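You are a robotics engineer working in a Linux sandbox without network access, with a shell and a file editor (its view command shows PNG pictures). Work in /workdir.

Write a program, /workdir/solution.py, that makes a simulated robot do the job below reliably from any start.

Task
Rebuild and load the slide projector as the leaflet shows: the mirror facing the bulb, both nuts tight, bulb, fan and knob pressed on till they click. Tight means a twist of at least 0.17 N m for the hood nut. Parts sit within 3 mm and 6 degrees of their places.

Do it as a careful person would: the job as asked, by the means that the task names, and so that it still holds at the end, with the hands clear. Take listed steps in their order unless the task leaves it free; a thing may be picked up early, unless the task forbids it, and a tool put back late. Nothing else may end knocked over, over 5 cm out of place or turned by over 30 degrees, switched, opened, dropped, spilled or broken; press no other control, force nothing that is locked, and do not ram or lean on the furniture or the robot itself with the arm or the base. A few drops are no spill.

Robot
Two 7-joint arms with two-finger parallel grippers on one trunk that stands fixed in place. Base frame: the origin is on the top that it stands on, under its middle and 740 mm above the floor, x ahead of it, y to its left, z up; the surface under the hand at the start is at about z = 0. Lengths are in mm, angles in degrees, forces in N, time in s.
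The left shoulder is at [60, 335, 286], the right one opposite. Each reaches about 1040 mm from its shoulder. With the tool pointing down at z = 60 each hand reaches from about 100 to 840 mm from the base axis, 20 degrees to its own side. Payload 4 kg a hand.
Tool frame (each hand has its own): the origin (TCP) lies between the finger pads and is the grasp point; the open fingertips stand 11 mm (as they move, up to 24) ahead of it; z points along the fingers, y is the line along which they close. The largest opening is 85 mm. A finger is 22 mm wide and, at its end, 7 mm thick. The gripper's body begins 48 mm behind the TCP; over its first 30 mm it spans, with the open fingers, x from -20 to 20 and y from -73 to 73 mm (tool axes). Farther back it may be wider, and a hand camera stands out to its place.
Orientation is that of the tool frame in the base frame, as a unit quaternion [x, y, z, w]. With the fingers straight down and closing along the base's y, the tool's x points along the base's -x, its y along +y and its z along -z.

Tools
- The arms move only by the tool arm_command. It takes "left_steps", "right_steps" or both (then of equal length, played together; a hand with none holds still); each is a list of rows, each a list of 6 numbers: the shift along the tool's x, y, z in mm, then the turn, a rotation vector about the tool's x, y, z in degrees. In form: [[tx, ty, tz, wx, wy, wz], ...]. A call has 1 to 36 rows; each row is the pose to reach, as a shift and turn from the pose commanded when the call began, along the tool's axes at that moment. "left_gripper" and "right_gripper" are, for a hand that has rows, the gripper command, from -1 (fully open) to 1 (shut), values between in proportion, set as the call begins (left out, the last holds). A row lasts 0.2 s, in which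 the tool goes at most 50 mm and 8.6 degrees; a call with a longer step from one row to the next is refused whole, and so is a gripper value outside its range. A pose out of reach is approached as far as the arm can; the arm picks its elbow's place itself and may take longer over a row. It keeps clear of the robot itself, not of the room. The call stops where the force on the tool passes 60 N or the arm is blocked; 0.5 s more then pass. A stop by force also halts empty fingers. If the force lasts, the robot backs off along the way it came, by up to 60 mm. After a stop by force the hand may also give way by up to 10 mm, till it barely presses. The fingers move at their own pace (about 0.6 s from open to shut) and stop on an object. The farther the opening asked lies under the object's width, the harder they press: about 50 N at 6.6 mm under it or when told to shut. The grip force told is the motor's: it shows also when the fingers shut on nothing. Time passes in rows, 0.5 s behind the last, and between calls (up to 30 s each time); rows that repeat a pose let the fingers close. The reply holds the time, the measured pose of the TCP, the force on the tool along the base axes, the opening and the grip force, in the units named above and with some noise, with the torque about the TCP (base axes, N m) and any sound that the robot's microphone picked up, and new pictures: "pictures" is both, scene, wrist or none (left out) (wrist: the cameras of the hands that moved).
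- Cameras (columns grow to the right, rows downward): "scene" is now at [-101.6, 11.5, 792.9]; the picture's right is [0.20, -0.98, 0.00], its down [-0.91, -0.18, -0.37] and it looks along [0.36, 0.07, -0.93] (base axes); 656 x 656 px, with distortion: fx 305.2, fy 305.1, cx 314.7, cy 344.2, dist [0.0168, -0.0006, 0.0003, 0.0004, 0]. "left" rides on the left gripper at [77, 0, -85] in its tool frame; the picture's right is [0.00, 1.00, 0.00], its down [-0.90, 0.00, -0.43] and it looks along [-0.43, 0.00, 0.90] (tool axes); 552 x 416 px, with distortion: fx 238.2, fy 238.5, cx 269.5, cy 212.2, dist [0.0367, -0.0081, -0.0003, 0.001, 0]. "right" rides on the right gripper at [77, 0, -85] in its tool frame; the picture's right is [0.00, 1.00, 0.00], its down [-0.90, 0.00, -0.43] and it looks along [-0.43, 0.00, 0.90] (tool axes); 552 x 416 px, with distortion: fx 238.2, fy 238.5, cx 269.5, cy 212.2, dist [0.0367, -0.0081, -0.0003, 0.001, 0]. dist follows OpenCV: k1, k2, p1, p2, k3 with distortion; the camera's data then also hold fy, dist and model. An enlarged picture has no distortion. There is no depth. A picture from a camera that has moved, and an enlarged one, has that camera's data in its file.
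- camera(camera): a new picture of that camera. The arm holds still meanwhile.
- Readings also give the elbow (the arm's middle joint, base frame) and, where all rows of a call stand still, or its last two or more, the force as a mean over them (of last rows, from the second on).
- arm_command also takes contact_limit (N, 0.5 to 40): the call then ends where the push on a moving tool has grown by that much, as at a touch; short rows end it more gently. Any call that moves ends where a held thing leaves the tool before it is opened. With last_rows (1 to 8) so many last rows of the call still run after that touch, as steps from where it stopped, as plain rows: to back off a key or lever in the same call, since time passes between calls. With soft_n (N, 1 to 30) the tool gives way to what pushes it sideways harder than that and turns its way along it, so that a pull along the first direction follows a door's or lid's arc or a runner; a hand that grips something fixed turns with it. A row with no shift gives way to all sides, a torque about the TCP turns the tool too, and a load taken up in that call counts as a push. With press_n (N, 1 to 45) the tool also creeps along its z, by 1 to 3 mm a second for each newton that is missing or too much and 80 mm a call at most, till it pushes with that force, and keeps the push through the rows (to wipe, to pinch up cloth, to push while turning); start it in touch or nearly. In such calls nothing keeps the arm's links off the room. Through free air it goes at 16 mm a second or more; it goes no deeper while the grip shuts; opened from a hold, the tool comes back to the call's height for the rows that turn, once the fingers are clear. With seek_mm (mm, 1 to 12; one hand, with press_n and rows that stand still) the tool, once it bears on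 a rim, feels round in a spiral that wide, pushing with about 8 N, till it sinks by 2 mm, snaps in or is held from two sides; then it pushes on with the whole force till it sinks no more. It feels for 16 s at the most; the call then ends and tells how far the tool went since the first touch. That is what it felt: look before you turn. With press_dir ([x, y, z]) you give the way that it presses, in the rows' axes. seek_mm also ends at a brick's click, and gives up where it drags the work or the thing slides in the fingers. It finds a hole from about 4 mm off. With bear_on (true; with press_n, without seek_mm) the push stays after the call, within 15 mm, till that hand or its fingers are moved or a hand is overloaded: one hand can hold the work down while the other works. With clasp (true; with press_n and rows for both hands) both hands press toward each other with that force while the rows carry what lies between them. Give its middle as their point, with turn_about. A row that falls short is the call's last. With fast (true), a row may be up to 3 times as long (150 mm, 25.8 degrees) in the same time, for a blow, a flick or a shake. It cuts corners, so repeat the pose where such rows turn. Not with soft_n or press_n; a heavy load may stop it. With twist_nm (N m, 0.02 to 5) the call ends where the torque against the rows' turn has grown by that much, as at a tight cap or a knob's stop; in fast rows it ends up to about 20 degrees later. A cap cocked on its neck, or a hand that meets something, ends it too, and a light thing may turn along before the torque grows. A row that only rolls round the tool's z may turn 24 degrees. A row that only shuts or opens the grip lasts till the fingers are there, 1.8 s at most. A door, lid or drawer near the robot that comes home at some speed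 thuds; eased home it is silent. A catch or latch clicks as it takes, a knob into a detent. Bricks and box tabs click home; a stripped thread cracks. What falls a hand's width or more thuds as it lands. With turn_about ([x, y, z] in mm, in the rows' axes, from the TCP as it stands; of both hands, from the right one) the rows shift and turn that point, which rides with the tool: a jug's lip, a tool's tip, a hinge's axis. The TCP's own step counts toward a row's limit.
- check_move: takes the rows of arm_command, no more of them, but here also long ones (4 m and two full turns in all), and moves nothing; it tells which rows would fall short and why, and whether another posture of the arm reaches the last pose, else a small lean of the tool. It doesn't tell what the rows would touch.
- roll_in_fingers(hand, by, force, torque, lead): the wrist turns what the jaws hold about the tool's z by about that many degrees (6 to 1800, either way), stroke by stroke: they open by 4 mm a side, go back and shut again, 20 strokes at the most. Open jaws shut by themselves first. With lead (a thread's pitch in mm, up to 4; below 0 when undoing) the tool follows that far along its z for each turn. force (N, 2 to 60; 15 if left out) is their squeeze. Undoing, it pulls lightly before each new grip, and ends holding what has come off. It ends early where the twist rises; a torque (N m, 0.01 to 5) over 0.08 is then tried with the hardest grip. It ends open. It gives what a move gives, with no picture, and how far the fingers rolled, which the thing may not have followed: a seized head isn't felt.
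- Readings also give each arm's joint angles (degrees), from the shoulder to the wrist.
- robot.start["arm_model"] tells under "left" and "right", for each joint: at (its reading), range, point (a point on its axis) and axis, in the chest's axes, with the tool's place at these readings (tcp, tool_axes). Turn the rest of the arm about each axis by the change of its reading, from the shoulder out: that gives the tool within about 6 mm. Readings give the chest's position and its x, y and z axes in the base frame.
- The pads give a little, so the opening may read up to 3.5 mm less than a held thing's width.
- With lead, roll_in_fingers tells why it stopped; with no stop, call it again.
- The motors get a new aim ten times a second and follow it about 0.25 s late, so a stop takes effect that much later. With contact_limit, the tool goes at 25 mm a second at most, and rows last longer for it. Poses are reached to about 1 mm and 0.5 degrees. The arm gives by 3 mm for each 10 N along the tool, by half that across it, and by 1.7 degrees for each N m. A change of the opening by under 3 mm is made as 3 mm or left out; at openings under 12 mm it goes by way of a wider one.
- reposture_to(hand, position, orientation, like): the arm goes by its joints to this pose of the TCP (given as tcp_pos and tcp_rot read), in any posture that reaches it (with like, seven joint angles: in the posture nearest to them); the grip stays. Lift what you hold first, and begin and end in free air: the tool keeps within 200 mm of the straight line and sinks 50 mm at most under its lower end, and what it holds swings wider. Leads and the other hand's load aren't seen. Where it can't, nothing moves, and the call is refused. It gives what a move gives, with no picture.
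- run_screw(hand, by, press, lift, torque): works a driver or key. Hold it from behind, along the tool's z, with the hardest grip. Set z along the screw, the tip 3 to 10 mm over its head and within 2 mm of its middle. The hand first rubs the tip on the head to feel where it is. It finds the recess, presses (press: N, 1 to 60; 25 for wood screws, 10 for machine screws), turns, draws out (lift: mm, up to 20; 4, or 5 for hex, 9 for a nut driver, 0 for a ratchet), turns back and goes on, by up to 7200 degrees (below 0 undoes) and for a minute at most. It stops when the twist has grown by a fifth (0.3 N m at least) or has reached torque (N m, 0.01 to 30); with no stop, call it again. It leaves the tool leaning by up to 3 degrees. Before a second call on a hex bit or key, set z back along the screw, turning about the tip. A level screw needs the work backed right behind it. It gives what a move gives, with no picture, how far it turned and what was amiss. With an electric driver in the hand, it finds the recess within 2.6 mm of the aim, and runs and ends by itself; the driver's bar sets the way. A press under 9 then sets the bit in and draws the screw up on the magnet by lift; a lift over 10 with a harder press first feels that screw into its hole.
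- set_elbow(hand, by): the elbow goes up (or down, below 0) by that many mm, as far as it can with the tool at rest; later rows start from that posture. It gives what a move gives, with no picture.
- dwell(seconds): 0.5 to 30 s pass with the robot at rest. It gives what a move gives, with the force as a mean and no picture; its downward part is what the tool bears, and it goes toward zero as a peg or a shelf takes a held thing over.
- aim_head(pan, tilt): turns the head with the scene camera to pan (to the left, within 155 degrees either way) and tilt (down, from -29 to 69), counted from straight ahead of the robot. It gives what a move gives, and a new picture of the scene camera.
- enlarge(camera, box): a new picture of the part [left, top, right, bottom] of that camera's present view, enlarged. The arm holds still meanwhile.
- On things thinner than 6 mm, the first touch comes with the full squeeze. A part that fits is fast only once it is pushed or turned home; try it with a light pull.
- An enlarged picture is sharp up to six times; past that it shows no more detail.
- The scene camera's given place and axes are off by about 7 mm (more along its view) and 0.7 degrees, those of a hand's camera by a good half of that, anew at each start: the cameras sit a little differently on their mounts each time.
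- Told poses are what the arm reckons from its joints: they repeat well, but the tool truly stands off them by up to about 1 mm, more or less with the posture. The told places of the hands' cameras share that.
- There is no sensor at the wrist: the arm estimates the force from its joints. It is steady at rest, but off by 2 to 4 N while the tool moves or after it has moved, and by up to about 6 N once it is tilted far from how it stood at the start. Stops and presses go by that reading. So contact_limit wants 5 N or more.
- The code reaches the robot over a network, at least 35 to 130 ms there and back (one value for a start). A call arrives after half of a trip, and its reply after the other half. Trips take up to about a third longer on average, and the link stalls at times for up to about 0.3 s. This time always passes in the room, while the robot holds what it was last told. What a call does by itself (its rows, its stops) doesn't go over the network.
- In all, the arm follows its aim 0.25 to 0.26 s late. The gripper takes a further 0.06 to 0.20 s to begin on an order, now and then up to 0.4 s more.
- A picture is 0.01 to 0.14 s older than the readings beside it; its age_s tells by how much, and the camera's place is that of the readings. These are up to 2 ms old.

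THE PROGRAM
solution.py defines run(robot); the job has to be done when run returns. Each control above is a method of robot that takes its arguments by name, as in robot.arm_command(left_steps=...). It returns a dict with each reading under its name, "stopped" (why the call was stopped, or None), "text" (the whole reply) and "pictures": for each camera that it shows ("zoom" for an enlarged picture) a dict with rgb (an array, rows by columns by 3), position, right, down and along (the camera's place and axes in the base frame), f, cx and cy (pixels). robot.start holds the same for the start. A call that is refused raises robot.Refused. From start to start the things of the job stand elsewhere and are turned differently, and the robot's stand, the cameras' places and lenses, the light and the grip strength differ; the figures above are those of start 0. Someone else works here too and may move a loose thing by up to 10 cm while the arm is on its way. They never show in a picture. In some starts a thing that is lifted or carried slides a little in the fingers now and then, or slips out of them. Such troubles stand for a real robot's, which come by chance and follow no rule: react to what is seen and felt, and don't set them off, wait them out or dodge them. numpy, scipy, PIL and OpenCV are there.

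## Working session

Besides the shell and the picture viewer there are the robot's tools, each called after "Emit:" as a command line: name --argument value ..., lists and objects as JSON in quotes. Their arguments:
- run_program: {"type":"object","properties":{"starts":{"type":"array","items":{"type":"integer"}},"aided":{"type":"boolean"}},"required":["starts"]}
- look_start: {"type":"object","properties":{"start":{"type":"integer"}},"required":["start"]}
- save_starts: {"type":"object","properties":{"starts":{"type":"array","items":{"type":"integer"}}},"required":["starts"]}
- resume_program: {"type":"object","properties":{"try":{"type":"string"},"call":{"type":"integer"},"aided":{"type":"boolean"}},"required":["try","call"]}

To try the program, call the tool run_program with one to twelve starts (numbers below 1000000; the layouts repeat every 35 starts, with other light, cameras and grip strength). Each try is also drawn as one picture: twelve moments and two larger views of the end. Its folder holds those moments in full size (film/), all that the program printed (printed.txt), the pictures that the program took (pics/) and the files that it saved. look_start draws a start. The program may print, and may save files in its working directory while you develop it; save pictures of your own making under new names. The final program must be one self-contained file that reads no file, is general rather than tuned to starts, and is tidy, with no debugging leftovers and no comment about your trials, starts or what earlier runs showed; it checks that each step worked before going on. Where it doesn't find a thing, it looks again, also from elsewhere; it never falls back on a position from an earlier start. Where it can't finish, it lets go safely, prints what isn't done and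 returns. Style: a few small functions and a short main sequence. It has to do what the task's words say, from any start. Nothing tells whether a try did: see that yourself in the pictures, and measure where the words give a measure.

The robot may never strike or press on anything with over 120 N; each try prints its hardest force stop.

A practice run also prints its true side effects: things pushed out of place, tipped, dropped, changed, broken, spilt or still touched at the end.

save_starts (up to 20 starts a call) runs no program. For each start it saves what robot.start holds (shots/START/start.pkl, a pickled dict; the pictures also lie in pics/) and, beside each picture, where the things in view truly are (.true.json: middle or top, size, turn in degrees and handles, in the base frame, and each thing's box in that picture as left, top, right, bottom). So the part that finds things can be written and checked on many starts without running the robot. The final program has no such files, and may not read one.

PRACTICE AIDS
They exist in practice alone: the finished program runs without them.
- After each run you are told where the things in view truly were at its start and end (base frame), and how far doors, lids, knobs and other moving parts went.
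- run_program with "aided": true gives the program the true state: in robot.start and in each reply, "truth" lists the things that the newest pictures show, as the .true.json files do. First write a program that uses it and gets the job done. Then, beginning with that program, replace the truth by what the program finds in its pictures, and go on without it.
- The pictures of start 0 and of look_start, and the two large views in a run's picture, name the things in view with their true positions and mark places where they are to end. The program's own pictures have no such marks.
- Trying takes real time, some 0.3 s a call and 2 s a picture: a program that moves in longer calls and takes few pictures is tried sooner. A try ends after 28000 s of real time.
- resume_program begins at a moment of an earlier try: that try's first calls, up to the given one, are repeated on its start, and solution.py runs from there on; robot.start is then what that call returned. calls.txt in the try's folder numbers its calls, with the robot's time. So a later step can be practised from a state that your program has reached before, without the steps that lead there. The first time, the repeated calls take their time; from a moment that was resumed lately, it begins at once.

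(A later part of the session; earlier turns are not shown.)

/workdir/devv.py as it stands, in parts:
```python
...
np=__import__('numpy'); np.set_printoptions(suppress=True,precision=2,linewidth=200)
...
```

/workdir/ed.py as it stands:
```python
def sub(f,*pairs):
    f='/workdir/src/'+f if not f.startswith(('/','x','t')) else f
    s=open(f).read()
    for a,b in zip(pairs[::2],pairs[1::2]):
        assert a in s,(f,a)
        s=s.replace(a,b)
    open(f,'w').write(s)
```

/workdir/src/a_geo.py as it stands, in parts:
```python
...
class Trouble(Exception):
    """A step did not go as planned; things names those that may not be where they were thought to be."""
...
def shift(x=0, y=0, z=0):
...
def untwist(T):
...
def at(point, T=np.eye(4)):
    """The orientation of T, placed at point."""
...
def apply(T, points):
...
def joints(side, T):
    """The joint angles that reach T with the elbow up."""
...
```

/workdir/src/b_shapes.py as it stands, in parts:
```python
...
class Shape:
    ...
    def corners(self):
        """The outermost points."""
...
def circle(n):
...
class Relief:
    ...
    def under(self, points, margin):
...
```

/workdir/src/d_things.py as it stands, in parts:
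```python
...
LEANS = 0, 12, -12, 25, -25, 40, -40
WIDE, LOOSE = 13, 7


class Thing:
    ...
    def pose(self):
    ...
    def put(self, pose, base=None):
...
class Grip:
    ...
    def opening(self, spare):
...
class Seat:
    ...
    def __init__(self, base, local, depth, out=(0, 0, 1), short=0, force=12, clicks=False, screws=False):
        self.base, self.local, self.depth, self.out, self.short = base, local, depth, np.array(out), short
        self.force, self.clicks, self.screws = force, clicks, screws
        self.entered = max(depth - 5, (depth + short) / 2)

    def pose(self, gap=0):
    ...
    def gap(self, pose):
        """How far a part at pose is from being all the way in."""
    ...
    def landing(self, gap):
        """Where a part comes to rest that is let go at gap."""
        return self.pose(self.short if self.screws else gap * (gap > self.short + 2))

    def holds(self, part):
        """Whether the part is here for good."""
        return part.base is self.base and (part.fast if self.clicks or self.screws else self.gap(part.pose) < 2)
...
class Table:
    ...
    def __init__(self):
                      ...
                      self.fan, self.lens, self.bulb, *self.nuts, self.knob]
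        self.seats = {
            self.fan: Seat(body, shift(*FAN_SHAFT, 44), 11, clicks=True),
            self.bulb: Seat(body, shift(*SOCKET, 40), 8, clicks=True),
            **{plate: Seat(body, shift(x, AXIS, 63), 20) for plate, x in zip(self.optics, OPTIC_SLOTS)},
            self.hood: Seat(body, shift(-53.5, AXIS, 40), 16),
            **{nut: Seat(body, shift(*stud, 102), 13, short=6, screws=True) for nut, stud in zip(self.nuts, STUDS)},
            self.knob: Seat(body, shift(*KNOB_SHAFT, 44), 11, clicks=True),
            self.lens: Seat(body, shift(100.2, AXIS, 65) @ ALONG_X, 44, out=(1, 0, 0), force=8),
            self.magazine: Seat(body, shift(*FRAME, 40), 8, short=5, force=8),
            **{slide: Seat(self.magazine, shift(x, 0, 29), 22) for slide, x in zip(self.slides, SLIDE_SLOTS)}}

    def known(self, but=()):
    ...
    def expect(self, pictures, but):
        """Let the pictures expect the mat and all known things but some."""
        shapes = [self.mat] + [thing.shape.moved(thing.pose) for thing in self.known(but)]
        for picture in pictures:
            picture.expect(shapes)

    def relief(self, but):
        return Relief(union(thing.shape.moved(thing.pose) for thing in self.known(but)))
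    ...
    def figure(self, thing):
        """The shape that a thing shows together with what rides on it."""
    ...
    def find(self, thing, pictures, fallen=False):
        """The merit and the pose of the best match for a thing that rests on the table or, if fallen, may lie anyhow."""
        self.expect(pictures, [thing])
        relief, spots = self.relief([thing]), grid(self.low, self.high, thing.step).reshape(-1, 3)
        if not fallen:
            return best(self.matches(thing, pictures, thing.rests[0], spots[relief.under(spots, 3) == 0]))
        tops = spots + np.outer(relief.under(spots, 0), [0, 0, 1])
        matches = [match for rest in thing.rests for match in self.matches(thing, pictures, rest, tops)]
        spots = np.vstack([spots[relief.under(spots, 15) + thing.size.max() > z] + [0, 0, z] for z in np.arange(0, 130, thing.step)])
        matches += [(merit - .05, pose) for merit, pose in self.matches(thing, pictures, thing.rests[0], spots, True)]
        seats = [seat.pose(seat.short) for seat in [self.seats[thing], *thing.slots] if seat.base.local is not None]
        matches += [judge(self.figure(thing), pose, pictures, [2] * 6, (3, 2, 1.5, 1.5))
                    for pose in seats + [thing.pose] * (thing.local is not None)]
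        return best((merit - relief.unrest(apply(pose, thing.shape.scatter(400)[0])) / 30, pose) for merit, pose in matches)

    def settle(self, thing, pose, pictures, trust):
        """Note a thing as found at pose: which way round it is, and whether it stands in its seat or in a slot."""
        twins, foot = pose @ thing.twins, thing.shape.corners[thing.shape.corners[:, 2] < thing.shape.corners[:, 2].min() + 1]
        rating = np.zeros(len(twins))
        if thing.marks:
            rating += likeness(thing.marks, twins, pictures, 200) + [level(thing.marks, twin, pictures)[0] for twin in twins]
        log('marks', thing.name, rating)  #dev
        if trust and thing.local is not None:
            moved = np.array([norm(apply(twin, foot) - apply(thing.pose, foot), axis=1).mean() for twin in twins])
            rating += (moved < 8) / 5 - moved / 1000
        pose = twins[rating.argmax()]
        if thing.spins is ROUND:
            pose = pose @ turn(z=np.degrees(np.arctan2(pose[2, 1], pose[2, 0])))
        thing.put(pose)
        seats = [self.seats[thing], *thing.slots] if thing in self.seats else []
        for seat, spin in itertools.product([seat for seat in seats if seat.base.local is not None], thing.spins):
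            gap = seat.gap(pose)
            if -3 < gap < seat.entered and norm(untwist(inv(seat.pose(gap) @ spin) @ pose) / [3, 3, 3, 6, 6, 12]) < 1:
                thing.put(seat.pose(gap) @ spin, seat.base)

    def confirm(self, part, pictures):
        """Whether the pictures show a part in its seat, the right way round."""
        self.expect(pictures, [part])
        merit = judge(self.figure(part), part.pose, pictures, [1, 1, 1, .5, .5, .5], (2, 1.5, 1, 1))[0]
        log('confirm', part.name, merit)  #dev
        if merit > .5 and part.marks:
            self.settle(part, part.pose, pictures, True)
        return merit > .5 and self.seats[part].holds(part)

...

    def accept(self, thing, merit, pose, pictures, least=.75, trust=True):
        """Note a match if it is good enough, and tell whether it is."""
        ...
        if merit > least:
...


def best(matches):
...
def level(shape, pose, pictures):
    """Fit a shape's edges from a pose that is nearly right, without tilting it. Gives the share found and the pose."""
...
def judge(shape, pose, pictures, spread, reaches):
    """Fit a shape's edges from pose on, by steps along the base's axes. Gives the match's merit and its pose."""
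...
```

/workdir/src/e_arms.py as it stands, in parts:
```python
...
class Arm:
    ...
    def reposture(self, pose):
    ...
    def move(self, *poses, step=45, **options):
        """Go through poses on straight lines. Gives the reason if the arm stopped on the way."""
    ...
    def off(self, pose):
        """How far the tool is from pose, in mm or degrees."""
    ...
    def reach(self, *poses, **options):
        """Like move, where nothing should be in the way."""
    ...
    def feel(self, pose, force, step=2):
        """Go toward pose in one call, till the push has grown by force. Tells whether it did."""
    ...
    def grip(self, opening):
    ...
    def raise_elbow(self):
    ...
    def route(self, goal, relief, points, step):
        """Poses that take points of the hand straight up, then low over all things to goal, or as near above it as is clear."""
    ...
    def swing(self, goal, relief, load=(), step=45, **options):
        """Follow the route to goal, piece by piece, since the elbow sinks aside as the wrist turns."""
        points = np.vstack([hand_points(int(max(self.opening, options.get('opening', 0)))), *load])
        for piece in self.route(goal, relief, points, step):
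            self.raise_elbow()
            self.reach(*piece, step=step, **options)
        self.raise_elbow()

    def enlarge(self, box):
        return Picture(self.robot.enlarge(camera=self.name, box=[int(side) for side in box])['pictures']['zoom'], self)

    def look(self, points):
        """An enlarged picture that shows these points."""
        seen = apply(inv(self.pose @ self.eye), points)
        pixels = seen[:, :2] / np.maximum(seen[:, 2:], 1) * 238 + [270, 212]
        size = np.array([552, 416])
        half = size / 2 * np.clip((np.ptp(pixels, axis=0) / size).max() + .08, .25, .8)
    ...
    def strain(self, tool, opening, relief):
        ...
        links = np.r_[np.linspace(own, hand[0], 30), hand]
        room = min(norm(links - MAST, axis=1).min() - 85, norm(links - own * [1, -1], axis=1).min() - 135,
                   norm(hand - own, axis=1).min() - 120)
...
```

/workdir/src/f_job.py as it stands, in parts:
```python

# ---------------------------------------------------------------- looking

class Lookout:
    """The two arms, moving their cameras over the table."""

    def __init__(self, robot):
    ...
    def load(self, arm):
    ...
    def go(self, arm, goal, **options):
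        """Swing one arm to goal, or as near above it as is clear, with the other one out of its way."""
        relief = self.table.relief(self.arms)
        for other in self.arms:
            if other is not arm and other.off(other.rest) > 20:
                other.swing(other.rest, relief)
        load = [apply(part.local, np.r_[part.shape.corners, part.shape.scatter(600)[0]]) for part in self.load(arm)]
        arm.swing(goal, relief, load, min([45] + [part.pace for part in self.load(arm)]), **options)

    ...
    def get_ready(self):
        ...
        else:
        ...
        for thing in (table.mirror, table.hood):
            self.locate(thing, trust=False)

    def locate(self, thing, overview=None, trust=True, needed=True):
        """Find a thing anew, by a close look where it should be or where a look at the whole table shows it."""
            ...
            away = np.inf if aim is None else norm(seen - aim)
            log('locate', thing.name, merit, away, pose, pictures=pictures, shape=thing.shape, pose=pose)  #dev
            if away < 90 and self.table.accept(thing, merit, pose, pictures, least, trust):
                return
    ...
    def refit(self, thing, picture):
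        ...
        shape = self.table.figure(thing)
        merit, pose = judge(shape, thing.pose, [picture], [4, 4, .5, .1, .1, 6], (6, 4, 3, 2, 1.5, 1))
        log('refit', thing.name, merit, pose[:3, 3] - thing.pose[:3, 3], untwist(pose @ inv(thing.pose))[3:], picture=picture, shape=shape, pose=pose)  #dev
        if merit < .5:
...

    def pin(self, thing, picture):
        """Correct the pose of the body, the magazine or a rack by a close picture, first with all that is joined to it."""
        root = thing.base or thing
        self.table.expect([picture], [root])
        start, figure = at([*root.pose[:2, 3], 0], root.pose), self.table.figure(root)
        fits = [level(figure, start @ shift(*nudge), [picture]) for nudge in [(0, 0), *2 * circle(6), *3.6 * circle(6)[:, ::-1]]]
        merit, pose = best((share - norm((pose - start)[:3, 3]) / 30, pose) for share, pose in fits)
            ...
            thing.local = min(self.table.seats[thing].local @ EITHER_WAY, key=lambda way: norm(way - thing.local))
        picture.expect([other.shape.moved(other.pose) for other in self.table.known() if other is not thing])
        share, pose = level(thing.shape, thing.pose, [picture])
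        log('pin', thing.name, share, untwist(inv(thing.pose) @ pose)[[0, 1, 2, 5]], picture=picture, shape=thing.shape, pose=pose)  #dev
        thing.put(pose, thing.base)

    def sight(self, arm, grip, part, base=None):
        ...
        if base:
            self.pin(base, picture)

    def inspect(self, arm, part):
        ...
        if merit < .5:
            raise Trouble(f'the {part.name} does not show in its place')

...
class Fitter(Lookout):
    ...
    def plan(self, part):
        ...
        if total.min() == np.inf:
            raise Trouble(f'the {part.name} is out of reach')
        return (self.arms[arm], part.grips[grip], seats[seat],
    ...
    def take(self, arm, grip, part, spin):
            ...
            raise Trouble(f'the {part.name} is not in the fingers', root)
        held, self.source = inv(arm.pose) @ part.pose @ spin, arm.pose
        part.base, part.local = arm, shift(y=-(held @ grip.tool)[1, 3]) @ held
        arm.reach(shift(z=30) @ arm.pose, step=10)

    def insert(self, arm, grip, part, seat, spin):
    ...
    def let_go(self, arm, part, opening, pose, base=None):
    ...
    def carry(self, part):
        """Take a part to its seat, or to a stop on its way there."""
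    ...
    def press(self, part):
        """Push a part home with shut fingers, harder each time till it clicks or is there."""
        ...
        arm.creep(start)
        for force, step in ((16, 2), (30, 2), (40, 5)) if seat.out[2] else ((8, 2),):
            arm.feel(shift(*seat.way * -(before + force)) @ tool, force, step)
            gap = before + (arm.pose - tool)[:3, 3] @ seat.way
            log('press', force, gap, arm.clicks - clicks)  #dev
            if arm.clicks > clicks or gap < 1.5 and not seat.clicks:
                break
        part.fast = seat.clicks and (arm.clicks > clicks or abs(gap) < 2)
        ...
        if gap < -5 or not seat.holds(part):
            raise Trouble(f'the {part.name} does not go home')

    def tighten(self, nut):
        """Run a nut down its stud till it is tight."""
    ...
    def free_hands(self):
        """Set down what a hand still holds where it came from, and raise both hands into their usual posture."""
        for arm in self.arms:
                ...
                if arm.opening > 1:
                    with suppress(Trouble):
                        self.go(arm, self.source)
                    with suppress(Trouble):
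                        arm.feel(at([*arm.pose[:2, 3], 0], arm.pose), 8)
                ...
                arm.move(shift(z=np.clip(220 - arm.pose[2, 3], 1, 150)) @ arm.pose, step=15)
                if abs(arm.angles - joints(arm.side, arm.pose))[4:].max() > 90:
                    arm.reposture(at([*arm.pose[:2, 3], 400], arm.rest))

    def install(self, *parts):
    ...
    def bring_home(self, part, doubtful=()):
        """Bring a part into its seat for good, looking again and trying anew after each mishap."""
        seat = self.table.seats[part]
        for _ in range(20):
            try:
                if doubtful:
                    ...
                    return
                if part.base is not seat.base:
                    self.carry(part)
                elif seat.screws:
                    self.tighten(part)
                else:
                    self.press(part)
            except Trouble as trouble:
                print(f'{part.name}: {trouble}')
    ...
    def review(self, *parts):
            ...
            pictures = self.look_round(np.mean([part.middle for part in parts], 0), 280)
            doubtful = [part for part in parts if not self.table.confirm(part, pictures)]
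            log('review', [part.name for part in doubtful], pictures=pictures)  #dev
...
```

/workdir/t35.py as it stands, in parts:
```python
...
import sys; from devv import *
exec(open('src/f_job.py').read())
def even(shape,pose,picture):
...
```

View /workdir/tmp/m.jpg

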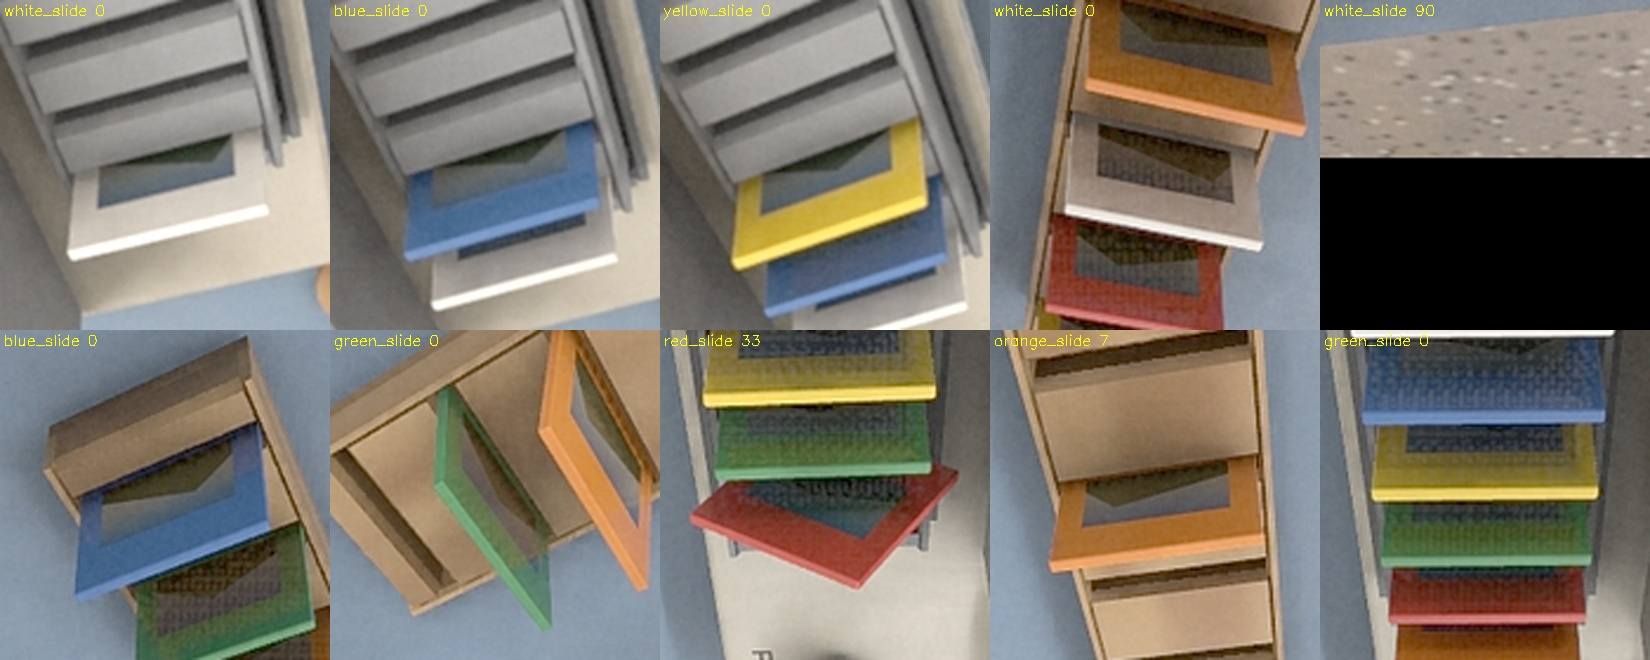

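```bash
cd /workdir; grep -h "^marks mirror\|^marks hood" runs/023*/log.txt | sed 's/  */ /g' | cut -c7-70 | paste - - | head -14; python3 - <<'E'
from ed import sub
sub('d_things.py',
"WIDE, LOOSE = 13, 7\n","WIDE, LOOSE = 13, 7\nTRUST = .45\n",
'''        """Where a part comes to rest that is let go at gap."""
        return self.pose(self.short if self.screws else gap * (gap > self.short + 2))
''','''        """Where a part comes to rest that is let go at gap."""
        if self.screws:
            return self.pose(self.short)
        return self.pose(gap * (gap > self.short + 2) if self.upright else max(gap, self.short))
''',
"        self.entered = max(depth - 5, (depth + short) / 2)\n","        self.entered, self.upright = max(depth - 5, (depth + short) / 2), out[2] > 0\n",
"44, out=(1, 0, 0), force=8)","44, out=(1, 0, 0), short=2.5, force=8)",
'''        """Note a thing as found at pose: which way round it is, and whether it stands in its seat or in a slot."""
        twins, foot = pose @ thing.twins, thing.shape.corners[thing.shape.corners[:, 2] < thing.shape.corners[:, 2].min() + 1]
        rating = np.zeros(len(twins))
''','''        """Note a thing as found at pose: which way round it is, and whether it stands in its seat or in a slot.

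        Its marks tell the way round, against some trust that it has not turned far.
        """
        twins, rating = pose @ thing.twins, np.zeros(len(thing.twins))
''',
'''        if trust and thing.local is not None:
            moved = np.array([norm(apply(twin, foot) - apply(thing.pose, foot), axis=1).mean() for twin in twins])
            rating += (moved < 8) / 5 - moved / 1000
''','''        if thing.local is not None:
            rating += [trust * np.interp(norm(untwist(inv(thing.pose) @ twin)[3:]), [0, 30, 90], [1, .95, 0]) for twin in twins]
''',
"if -3 < gap < seat.entered and norm(untwist(inv(seat.pose(gap) @ spin) @ pose) / [3, 3, 3, 6, 6, 12]) < 1:",
"if -5 < gap < seat.entered and norm(untwist(inv(seat.pose(gap) @ spin) @ pose) / [5, 5, 5, 7, 7, 20]) < 1:",
'''        if merit > .5 and part.marks:
            self.settle(part, part.pose, pictures, True)
''','''        if merit > .5 and part is self.mirror:
            self.settle(part, part.pose, pictures, TRUST / 2)
''',
"least=.75, trust=True","least=.75, trust=TRUST")
sub('e_arms.py',
'''        for piece in self.route(goal, relief, points, step):
            self.raise_elbow()
            self.reach(*piece, step=step, **options)
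        self.raise_elbow()
''','''        for piece in self.route(goal, relief, points, step):
            self.raise_elbow()
            way = [self.pose, *piece]
            reason = self.move(*piece, step=step, **options)
            if reason:
                self.move(*way[max(np.argmin([self.off(pose) for pose in way]) - 1, 0)::-1], step=step)
                raise Trouble(f'the {self.name} arm did not get there: {reason}')
        self.raise_elbow()

    def twisted(self, limit):
        """Whether the upper arm or the wrist has wound away from its usual posture by more than limit."""
        return abs(self.angles - joints(self.side, self.pose))[[2, 4, 5, 6]].max() > limit
''',
"norm(links - own * [1, -1], axis=1).min() - 135","norm(links - own * [1, -1], axis=1).min() - 155")
sub('f_job.py',
'''        """Swing one arm to goal, or as near above it as is clear, with the other one out of its way."""
        relief = self.table.relief(self.arms)
        for other in self.arms:
            if other is not arm and other.off(other.rest) > 20:
                other.swing(other.rest, relief)
''','''        """Swing one arm to goal, or as near above it as is clear, with the other one out of its way."""
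        relief = self.table.relief(self.arms)
        for each in self.arms:
            if each is not arm or arm.twisted(110) and not self.load(arm):
                each.park(relief)
''',
"trust=True, needed=True","trust=TRUST, needed=True",
"self.locate(thing, trust=False)","self.locate(thing, trust=0)",
"""        merit, pose = judge(shape, thing.pose, [picture], [4, 4, .5, .1, .1, 6], (6, 4, 3, 2, 1.5, 1))
""","""        merit, pose = best(judge(shape, nudge @ thing.pose, [picture], [4, 4, .5, .1, .1, 6], (6, 4, 3, 2, 1.5, 1)) for nudge in NUDGES[:7])
""",
"level(figure, start @ shift(*nudge), [picture]) for nudge in [(0, 0), *2 * circle(6), *3.6 * circle(6)[:, ::-1]]]","level(figure, start @ nudge, [picture]) for nudge in NUDGES]",
"""# ---------------------------------------------------------------- looking
""","""# ---------------------------------------------------------------- looking

NUDGES = [shift(*nudge) for nudge in [(0, 0), *3.6 * circle(6), *2 * circle(6)[:, ::-1]]]

""",
"raise Trouble(f'the {part.name} does not show in its place')","raise Trouble(f'the {part.name} does not show in its place', self.table.body)",
'''        held, self.source = inv(arm.pose) @ part.pose @ spin, arm.pose
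        part.base, part.local = arm, shift(y=-(held @ grip.tool)[1, 3]) @ held
        arm.reach(shift(z=30) @ arm.pose, step=10)
''','''        seat, base, pose = self.table.seats[part], part.base, part.pose
        held, self.source = inv(arm.pose) @ pose @ spin, arm.pose
        part.base, part.local = arm, shift(y=-(held @ grip.tool)[1, 3]) @ held
        if arm.feel((shift(*seat.way * (seat.depth + 4)) if base is seat.base else shift(z=30)) @ arm.pose, 14, 3):
            arm.move(self.source)
            self.let_go(arm, part, grip.opening(LOOSE), pose, base)
            raise Trouble(f'the {part.name} is stuck', self.table.body)
''',
"        for force, step in ((16, 2), (30, 2), (40, 5)) if seat.out[2] else ((8, 2),):\n",
"        for force, step in ((16, 2), (30, 2), (40, 5)) if seat.clicks else ((16 if seat.upright else 8, 2),):\n",
"            if arm.clicks > clicks or gap < 1.5 and not seat.clicks:\n","            if arm.clicks > clicks:\n",
"raise Trouble(f'the {part.name} does not go home')","raise Trouble(f'the {part.name} does not go home', self.table.body)",
'''        """Set down what a hand still holds where it came from, and raise both hands into their usual posture."""''',
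'''        """Set down what a hand still holds where it came from, and raise both hands."""''',
'''                if abs(arm.angles - joints(arm.side, arm.pose))[4:].max() > 90:
                    arm.reposture(at([*arm.pose[:2, 3], 400], arm.rest))
''','',
'''        seat = self.table.seats[part]
        for _ in range(20):
''','''        seat, pressed = self.table.seats[part], False
        for _ in range(20):
''',
'''                if part.base is not seat.base:
                    self.carry(part)
                elif seat.screws:
                    self.tighten(part)
                else:
                    self.press(part)
''','''                if part.base is not seat.base or pressed:
                    pressed = False
                    self.carry(part)
                elif seat.screws:
                    self.tighten(part)
                else:
                    pressed = True
                    self.press(part)
''',
'''            with suppress(Trouble):
                self.go(arm, arm.rest, opening=85)
''','''            with suppress(Trouble):
                arm.park(self.table.relief(self.arms))
''')
sub('e_arms.py',
'''    def enlarge(self, box):''','''    def park(self, relief):
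        """Go to the resting place, into the usual posture; by the joints, from higher up, if there is no other way."""
        if self.off(self.rest) > 20:
            try:
                self.swing(self.rest, relief)
            except Trouble:
                self.move(at([*self.pose[:2, 3], 350], self.pose))
        if self.off(self.rest) > 20 or self.twisted(45):
            self.reposture(self.rest)

    def enlarge(self, box):''')
E
```

```text
hood [0.19 1.36] 	mirror [0.91 0.49 0.99 0.45 0.95 0.44 0.91 0.52] 
hood [1.33 0.21] 	mirror [0.89 0.67 0.94 0.63 0.96 0.6 0.91 0.65] 
mirror [1.31 0.95 1.3 0.93 1.3 0.94 1.29 0.94] 	hood [0.12 1.36] 
mirror [0.53 1.01 0.55 1.09 0.52 1.02 0.6 1.06] 	hood [0.16 1.46] 
mirror [0.94 0.66 0.97 0.68 0.93 0.65 0.97 0.68] 	mirror [1.32 0.88 1.34 0.89 1.35 0.85 1.35 0.86] 
hood [0.68 0.15] 	mirror [0.5 1.22 0.44 1.25 0.46 1.26 0.49 1.2 ] 
hood [1.43 0.21] 	mirror [0.64 0.77 0.61 0.69 0.67 0.74 0.59 0.7 ] 
mirror [1.12 0.65 1.11 0.66 1.09 0.67 1.1 0.67] 	mirror [1.03 0.52 0.96 0.48 1.02 0.53 1. 0.47] 
hood [0.86 0.18] 	mirror [0.55 0.97 0.54 0.98 0.54 0.98 0.54 0.98] 
hood [0.96 0.22] 	mirror [1.28 0.76 1.16 0.68 1.26 0.79 1.19 0.67] 
mirror [0.97 0.67 0.92 0.58 0.95 0.67 0.91 0.62] 	hood [0.67 0.14] 
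mirror [0.68 1.35 0.65 1.35 0.67 1.37 0.67 1.34] 	hood [1.38 0.22] 
mirror [1.24 0.76 1.24 0.76 1.25 0.75 1.25 0.76] 	mirror [0.92 0.52 0.92 0.51 1. 0.44 0.99 0.45] 
hood [1.26 0.15] 	mirror [1.04 0.42 1.03 0.41 1.04 0.41 1.03 0.42] 
```

```bash
cd /workdir; python3 - <<'E'
from ed import sub
sub('d_things.py',
'''        if not fallen:
            return best(self.matches(thing, pictures, thing.rests[0], spots[relief.under(spots, 3) == 0]))
        tops = spots + np.outer(relief.under(spots, 0), [0, 0, 1])
        matches = [match for rest in thing.rests for match in self.matches(thing, pictures, rest, tops)]
''','''        seats = [seat for seat in ([self.seats[thing], *thing.slots] if fallen else []) if seat.base.local is not None]
        matches = [judge(self.figure(thing), pose, pictures, [2, 2, *[2 if fallen else .05] * 3, 2], (3, 2, 1.5, 1.5))
                   for pose in [seat.pose(seat.short) for seat in seats] + [thing.pose] * (thing.local is not None)]
        if not fallen:
            return best(matches + self.matches(thing, pictures, thing.rests[0], spots[relief.under(spots, 3) == 0]))
        tops = spots + np.outer(relief.under(spots, 0), [0, 0, 1])
        matches += [match for rest in thing.rests for match in self.matches(thing, pictures, rest, tops)]
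''',
'''        seats = [seat.pose(seat.short) for seat in [self.seats[thing], *thing.slots] if seat.base.local is not None]
        matches += [judge(self.figure(thing), pose, pictures, [2] * 6, (3, 2, 1.5, 1.5))
                    for pose in seats + [thing.pose] * (thing.local is not None)]
''','')
sub('f_job.py',
'''    def pin(self, thing, picture):
        """Correct the pose of the body, the magazine or a rack by a close picture, first with all that is joined to it."""
        root = thing.base or thing
        self.table.expect([picture], [root])
''','''    def pin(self, thing, pictures):
        """Correct the pose of the body, the magazine or a rack by close pictures, first with all that is joined to it."""
        root = thing.base or thing
        self.table.expect(pictures, [root])
''',
"level(figure, start @ nudge, [picture])","level(figure, start @ nudge, pictures)",
'''        picture.expect([other.shape.moved(other.pose) for other in self.table.known() if other is not thing])
        share, pose = level(thing.shape, thing.pose, [picture])
''','''        for picture in pictures:
            picture.expect([other.shape.moved(other.pose) for other in self.table.known() if other is not thing])
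        share, pose = level(thing.shape, thing.pose, pictures)
''',
"picture=picture, shape=thing.shape, pose=pose)  #dev\n        thing.put(pose, thing.base)","pictures=pictures, shape=thing.shape, pose=pose)  #dev\n        thing.put(pose, thing.base)",
"self.pin(base, picture)","self.pin(base, [picture])",
"raise Trouble(f'the {part.name} is out of reach')","raise Trouble(f'the {part.name} is out of reach', self.table.body)",
'''            doubtful = [part for part in parts if not''','''            with suppress(Trouble):
                self.pin(self.table.body, pictures)
            doubtful = [part for part in parts if not''')
E
cat t12.py | head -40; cat t19.py | head -30; cat t20.py
```

```text
from devv import *
exec(open('src/f_job.py').read())
R=[]
HOOKS['plan']=lambda n,tot,first,arm,grip,seat: R.append(f'{n[:6]}:{tot:.1f}{arm[0]}{grip}'+('*' if seat else ''))
class Rob: start={f'{h}_{k}':v for h in('left','right') for k,v in dict(tcp_pos=[0,0,0],tcp_rot=[0,0,0,1],force=[0,0,0],opening=85).items()}|{'text':'','left_joint angles':[0]*7,'right_joint angles':[0]*7}
def layout(s):
    b=Fitter(Rob); t=b.table; by={x.name:x for x in (*t.loose,*t.optics,*t.slides)}
    for n,(ba,l) in pickle.load(open(f'tmp/lay{s}.pkl','rb')).items(): by[n].base,by[n].local=by.get(ba),l
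    t.leaflet.put(pickle.load(open(f'tmp/layout{s}.pkl','rb'))['leaflet'][1])
    t.low,t.high=np.array([-50,-550]),np.array([730,690])
    for a in b.arms: a.pose=a.rest
    m=t.optics[0]
    if m.pose[1,0]>0: m.local=m.local@turn(z=180)
    return b,t
def route(b,part):
    t=b.table; seat=t.seats[part]
    try:
        for _ in range(5):
            arm,grip,s,s0,s1=b.plan(part); part.put(s.pose(),s.base)
            if s is seat: break
    except Trouble: pass
    part.put(seat.pose(),seat.base)
if __name__=='__main__':
  for s in map(int,sys.argv[1:]):
    b,t=layout(s); R.clear(); t0=time.process_time()
    relief=Relief(union(x.shape.moved(x.pose) for x in (t.trunk,t.body,t.leaflet)))
    nv=[sum(bool(b.views(arm,apply(t.body.pose,[0,0,50]),d,[tu],[ti,-ti,ti+15,ti-15],relief)) for tu,d,ti in ((-100, 400, 10), (-100, 250, -10), (0, 330, 25), (0, 250, 0), (100, 250, 10), (100, 400, -10))) for arm in b.arms]
    for part,seat in t.seats.items():
        route(b,part)
        try:
            top=part.shape.corners[:,2].max()
            if seat.screws: b.easiest(part, grips(24.5, 11, (4.5, 30), [0], range(0, 360, 15)))
            else: b.easiest(part,grips(0, 5, (top, top + 22), (0, 15, -15, 90, -90), range(0, 360, 30)))
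        except Trouble: R.append('NOPRESS')
    print(s,nv,*R,round(time.process_time()-t0),flush=True)
# offline: general find on drop pictures
from devv import *
import re,os
HOOKS['marks']=lambda n,r: r.any() and print('    marks',r.round(2))
NAMES={'rear condenser':'condenser','front condenser':'condenser','rear nut':'nut','heat filter':'filter','lens':'projection','hood':'lamp hood','bulb':'projector bulb','magazine':'slide magazine'}
ORDER='mirror rear_condenser heat_filter front_condenser fan bulb rear_nut knob lens white_slide blue_slide yellow_slide green_slide magazine hood'.split()
for s in sys.argv[1].split(','):
    found={}; ims=[]
    for n in ORDER:
        f=f'runs/021_start{s}/drop_{n}.pkl'
        if not os.path.exists(f): continue
        P,W,by,d=drop(f); part=by[n.replace('_',' ')]
        for k,v in found.items(): by[k].put(v)
        t0=time.process_time(); m,pose=W.find(part,P,True); dt=time.process_time()-t0
        part.put(d['before']@(ALONG_X if n=='lens' else np.eye(4)))
        part.put(shift(z=-W.relief([part]).clearance(apply(part.pose,part.shape.corners),0))@part.pose)
        if m>.5: W.settle(part,pose,P,True); found[part.name]=pose=part.pose
        key=NAMES.get(part.name,part.name.replace(' slide',' photo')); mid=apply(pose,(part.shape.corners.min(0)+part.shape.corners.max(0))/2)
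        tr=min([x for x in d['truth'] if key in x['name']] or [dict(centre=[0,0,0])],key=lambda x:norm(mid-x['centre']))
        print(s,n,f'{m:.2f} {dt:.1f}s',mid.round(),(mid-tr['centre']).round(1),'tilt',round(np.degrees(np.arccos(pose[2,2]))),tr.get('tilt'),getattr(part.base,'name',''),flush=True)
        p=max(P,key=lambda p:-abs(p.pixels(apply(p.view,mid))-[276,208]).max()); im=draw(p,[(part.shape,pose)],2); c=(p.pixels(apply(p.view,mid))*2).astype(int).clip(150,[950,680])
        ims.append(im[c[1]-150:c[1]+150,c[0]-150:c[0]+150])
    mont(ims,f'tmp/m{s}.jpg',5)
# offline stock taking with the new code
from devv import *
exec(open('src/f_job.py').read())
R=[]
HOOKS['match']=lambda n,m,p: R.append((n,m,p))
KEY={'body':'slide projector','hood':'lamp hood','slide rack':'rack','optics rack':'rack','magazine':'slide magazine','fan':'fan','lens':'projection','bulb':'projector bulb','rear nut':'nut','front nut':'nut','knob':'knob','cradle':'cradle','stand':'stand','leaflet':'leaflet'}
for s in map(int,sys.argv[1:]):
    arms,P,tr=load(s); W=Table(); R.clear(); t0=time.process_time()
    S=[p for p in P if p.name=='survey']; W.measure_mat(S); m,pose=W.find(W.body,S); W.body.put(pose)
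    for h,A in arms.items():
        B=[p for p in P if p.name=='body' and p.arm is A]
        sh,A.eye,pose=max((fit_camera(W.body.pose@f,B) for f in EITHER_WAY),key=lambda f:f[0]); W.body.put(pose)
    W.take_stock(S,W.loose[1:])
    out=[]
    for n,mm,p in R:
        th=[x for x in W.loose if x.name==n][0]; mid=apply(p,(th.shape.corners.min(0)+th.shape.corners.max(0))/2)
        c=[norm(mid[:2]-t['centre'][:2]) for t in tr if KEY[n] in t['name'] and 'centre' in t]
        out.append(f'{n[:7]}:{mm:.2f}/{min(c) if c else -1:.0f}')
    out.append(str(untwist(W.leaflet.pose).round()))
    print(s,len(S),W.low,W.high,f'body {m:.2f} {sh:.2f}',*out,f'{time.process_time()-t0:.0f}s',flush=True)
    pickle.dump({x.name:(getattr(x.base,'name',None),x.local) for x in (*W.loose,*W.optics,*W.slides)},open(f'tmp/lay{s}.pkl','wb'))
```

```bash
cd /workdir; ls; ls src; wc -l src/*.py; cat x1.py; cat build.py
```

```text
__pycache__
ba.py
bodyP.pkl
build.py
calib.pkl
devv.py
dm
ed.py
eng.py
errs
fitbody.py
fitparts.py
gt.pkl
kin.py
lg
lib0.py
mkstates.py
mont.py
pics
qs
runs
shots
sm
solution.py
src
src_old
start0
t1.py
t10.py
t11.py
t12.py
t13.py
t14.py
t15.py
t16.py
t17.py
t18.py
t19.py
t2.py
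t20.py
t21.py
t22.py
t23.py
t24.py
t25.py
t26.py
t27.py
t28.py
t29.py
t3.py
t30.py
t31.py
t32.py
t33.py
t34.py
t35.py
t36.py
t37.py
t38.py
t39.py
t4.py
t5.py
t6.py
t7.py
t8.py
t9.py
tmp
views2.pkl
x1.py
x2.py
x3.py
__pycache__
a_geo.py
b_shapes.py
c_vision.py
d_things.py
e_arms.py
f_job.py
g_main.py
z_dev.py
   95 src/a_geo.py
  212 src/b_shapes.py
  266 src/c_vision.py
  328 src/d_things.py
  166 src/e_arms.py
  412 src/f_job.py
   24 src/g_main.py
   99 src/z_dev.py
 1602 total
RESUME = None
DROPS = .25
_Fitter = Fitter
class Fitter(_Fitter):
    def __init__(self, robot):
        super().__init__(Spy(robot)); _N['bench'] = self
        self.dice = np.random.default_rng(int(abs(robot.start['left_tcp_pos'][0]) * 10 + abs(robot.start['right_tcp_pos'][1]) * 1000)); self.dropped = set()

    def get_ready(self):
        if RESUME: return restore(self, pickle.load(open(RESUME, 'rb')))
        super().get_ready(); checkpoint(self, 'ready')

    def bring_home(self, part, doubtful=()):
        n = _N['calls']
        super().bring_home(part, doubtful)
        if _N['calls'] > n: checkpoint(self, part.name.replace(' ', '_'))

    def insert(self, arm, grip, part, seat, spin):
        if self.dice.random() < DROPS and part not in self.dropped:
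            self.dropped.add(part)
            a, b = arm.pose, seat.pose(seat.depth + 39) @ spin @ inv(part.local); u = self.dice.uniform(.05, 1)
            self.go(arm, at(a[:3, 3] * (1 - u) + b[:3, 3] * u, a if u < .5 else b))
            arm.grip(min(grip.width + 20, 85)); arm.grip(0); log('DROP', part.name, u, part.pose)
            raise Trouble('it slipped out of the fingers (practice)')
        return super().insert(arm, grip, part, seat, spin)

_run = run
def run(robot):
    try: _run(robot)
    except Exception:
        log(traceback.format_exc()); checkpoint(_N['bench'], 'crash'); raise
    log('==== end', 'call', _N['calls'], 'cpu', time.process_time())
import sys,glob,re
# build.py final | build.py dev [extra.py]
src=''.join(open(f).read() for f in sorted(glob.glob('/workdir/src/[a-y]_*.py')))
if sys.argv[1]=='final':
    src=''.join(l for l in src.splitlines(True) if not l.rstrip().endswith('#dev'))
else:
    src+=open('/workdir/src/z_dev.py').read()
    for f in sys.argv[2:]: src+='\n\n'+open(f).read()
open('/workdir/solution.py','w').write(src)
compile(src,'solution.py','exec'); print(len(src.splitlines()),'lines')
```

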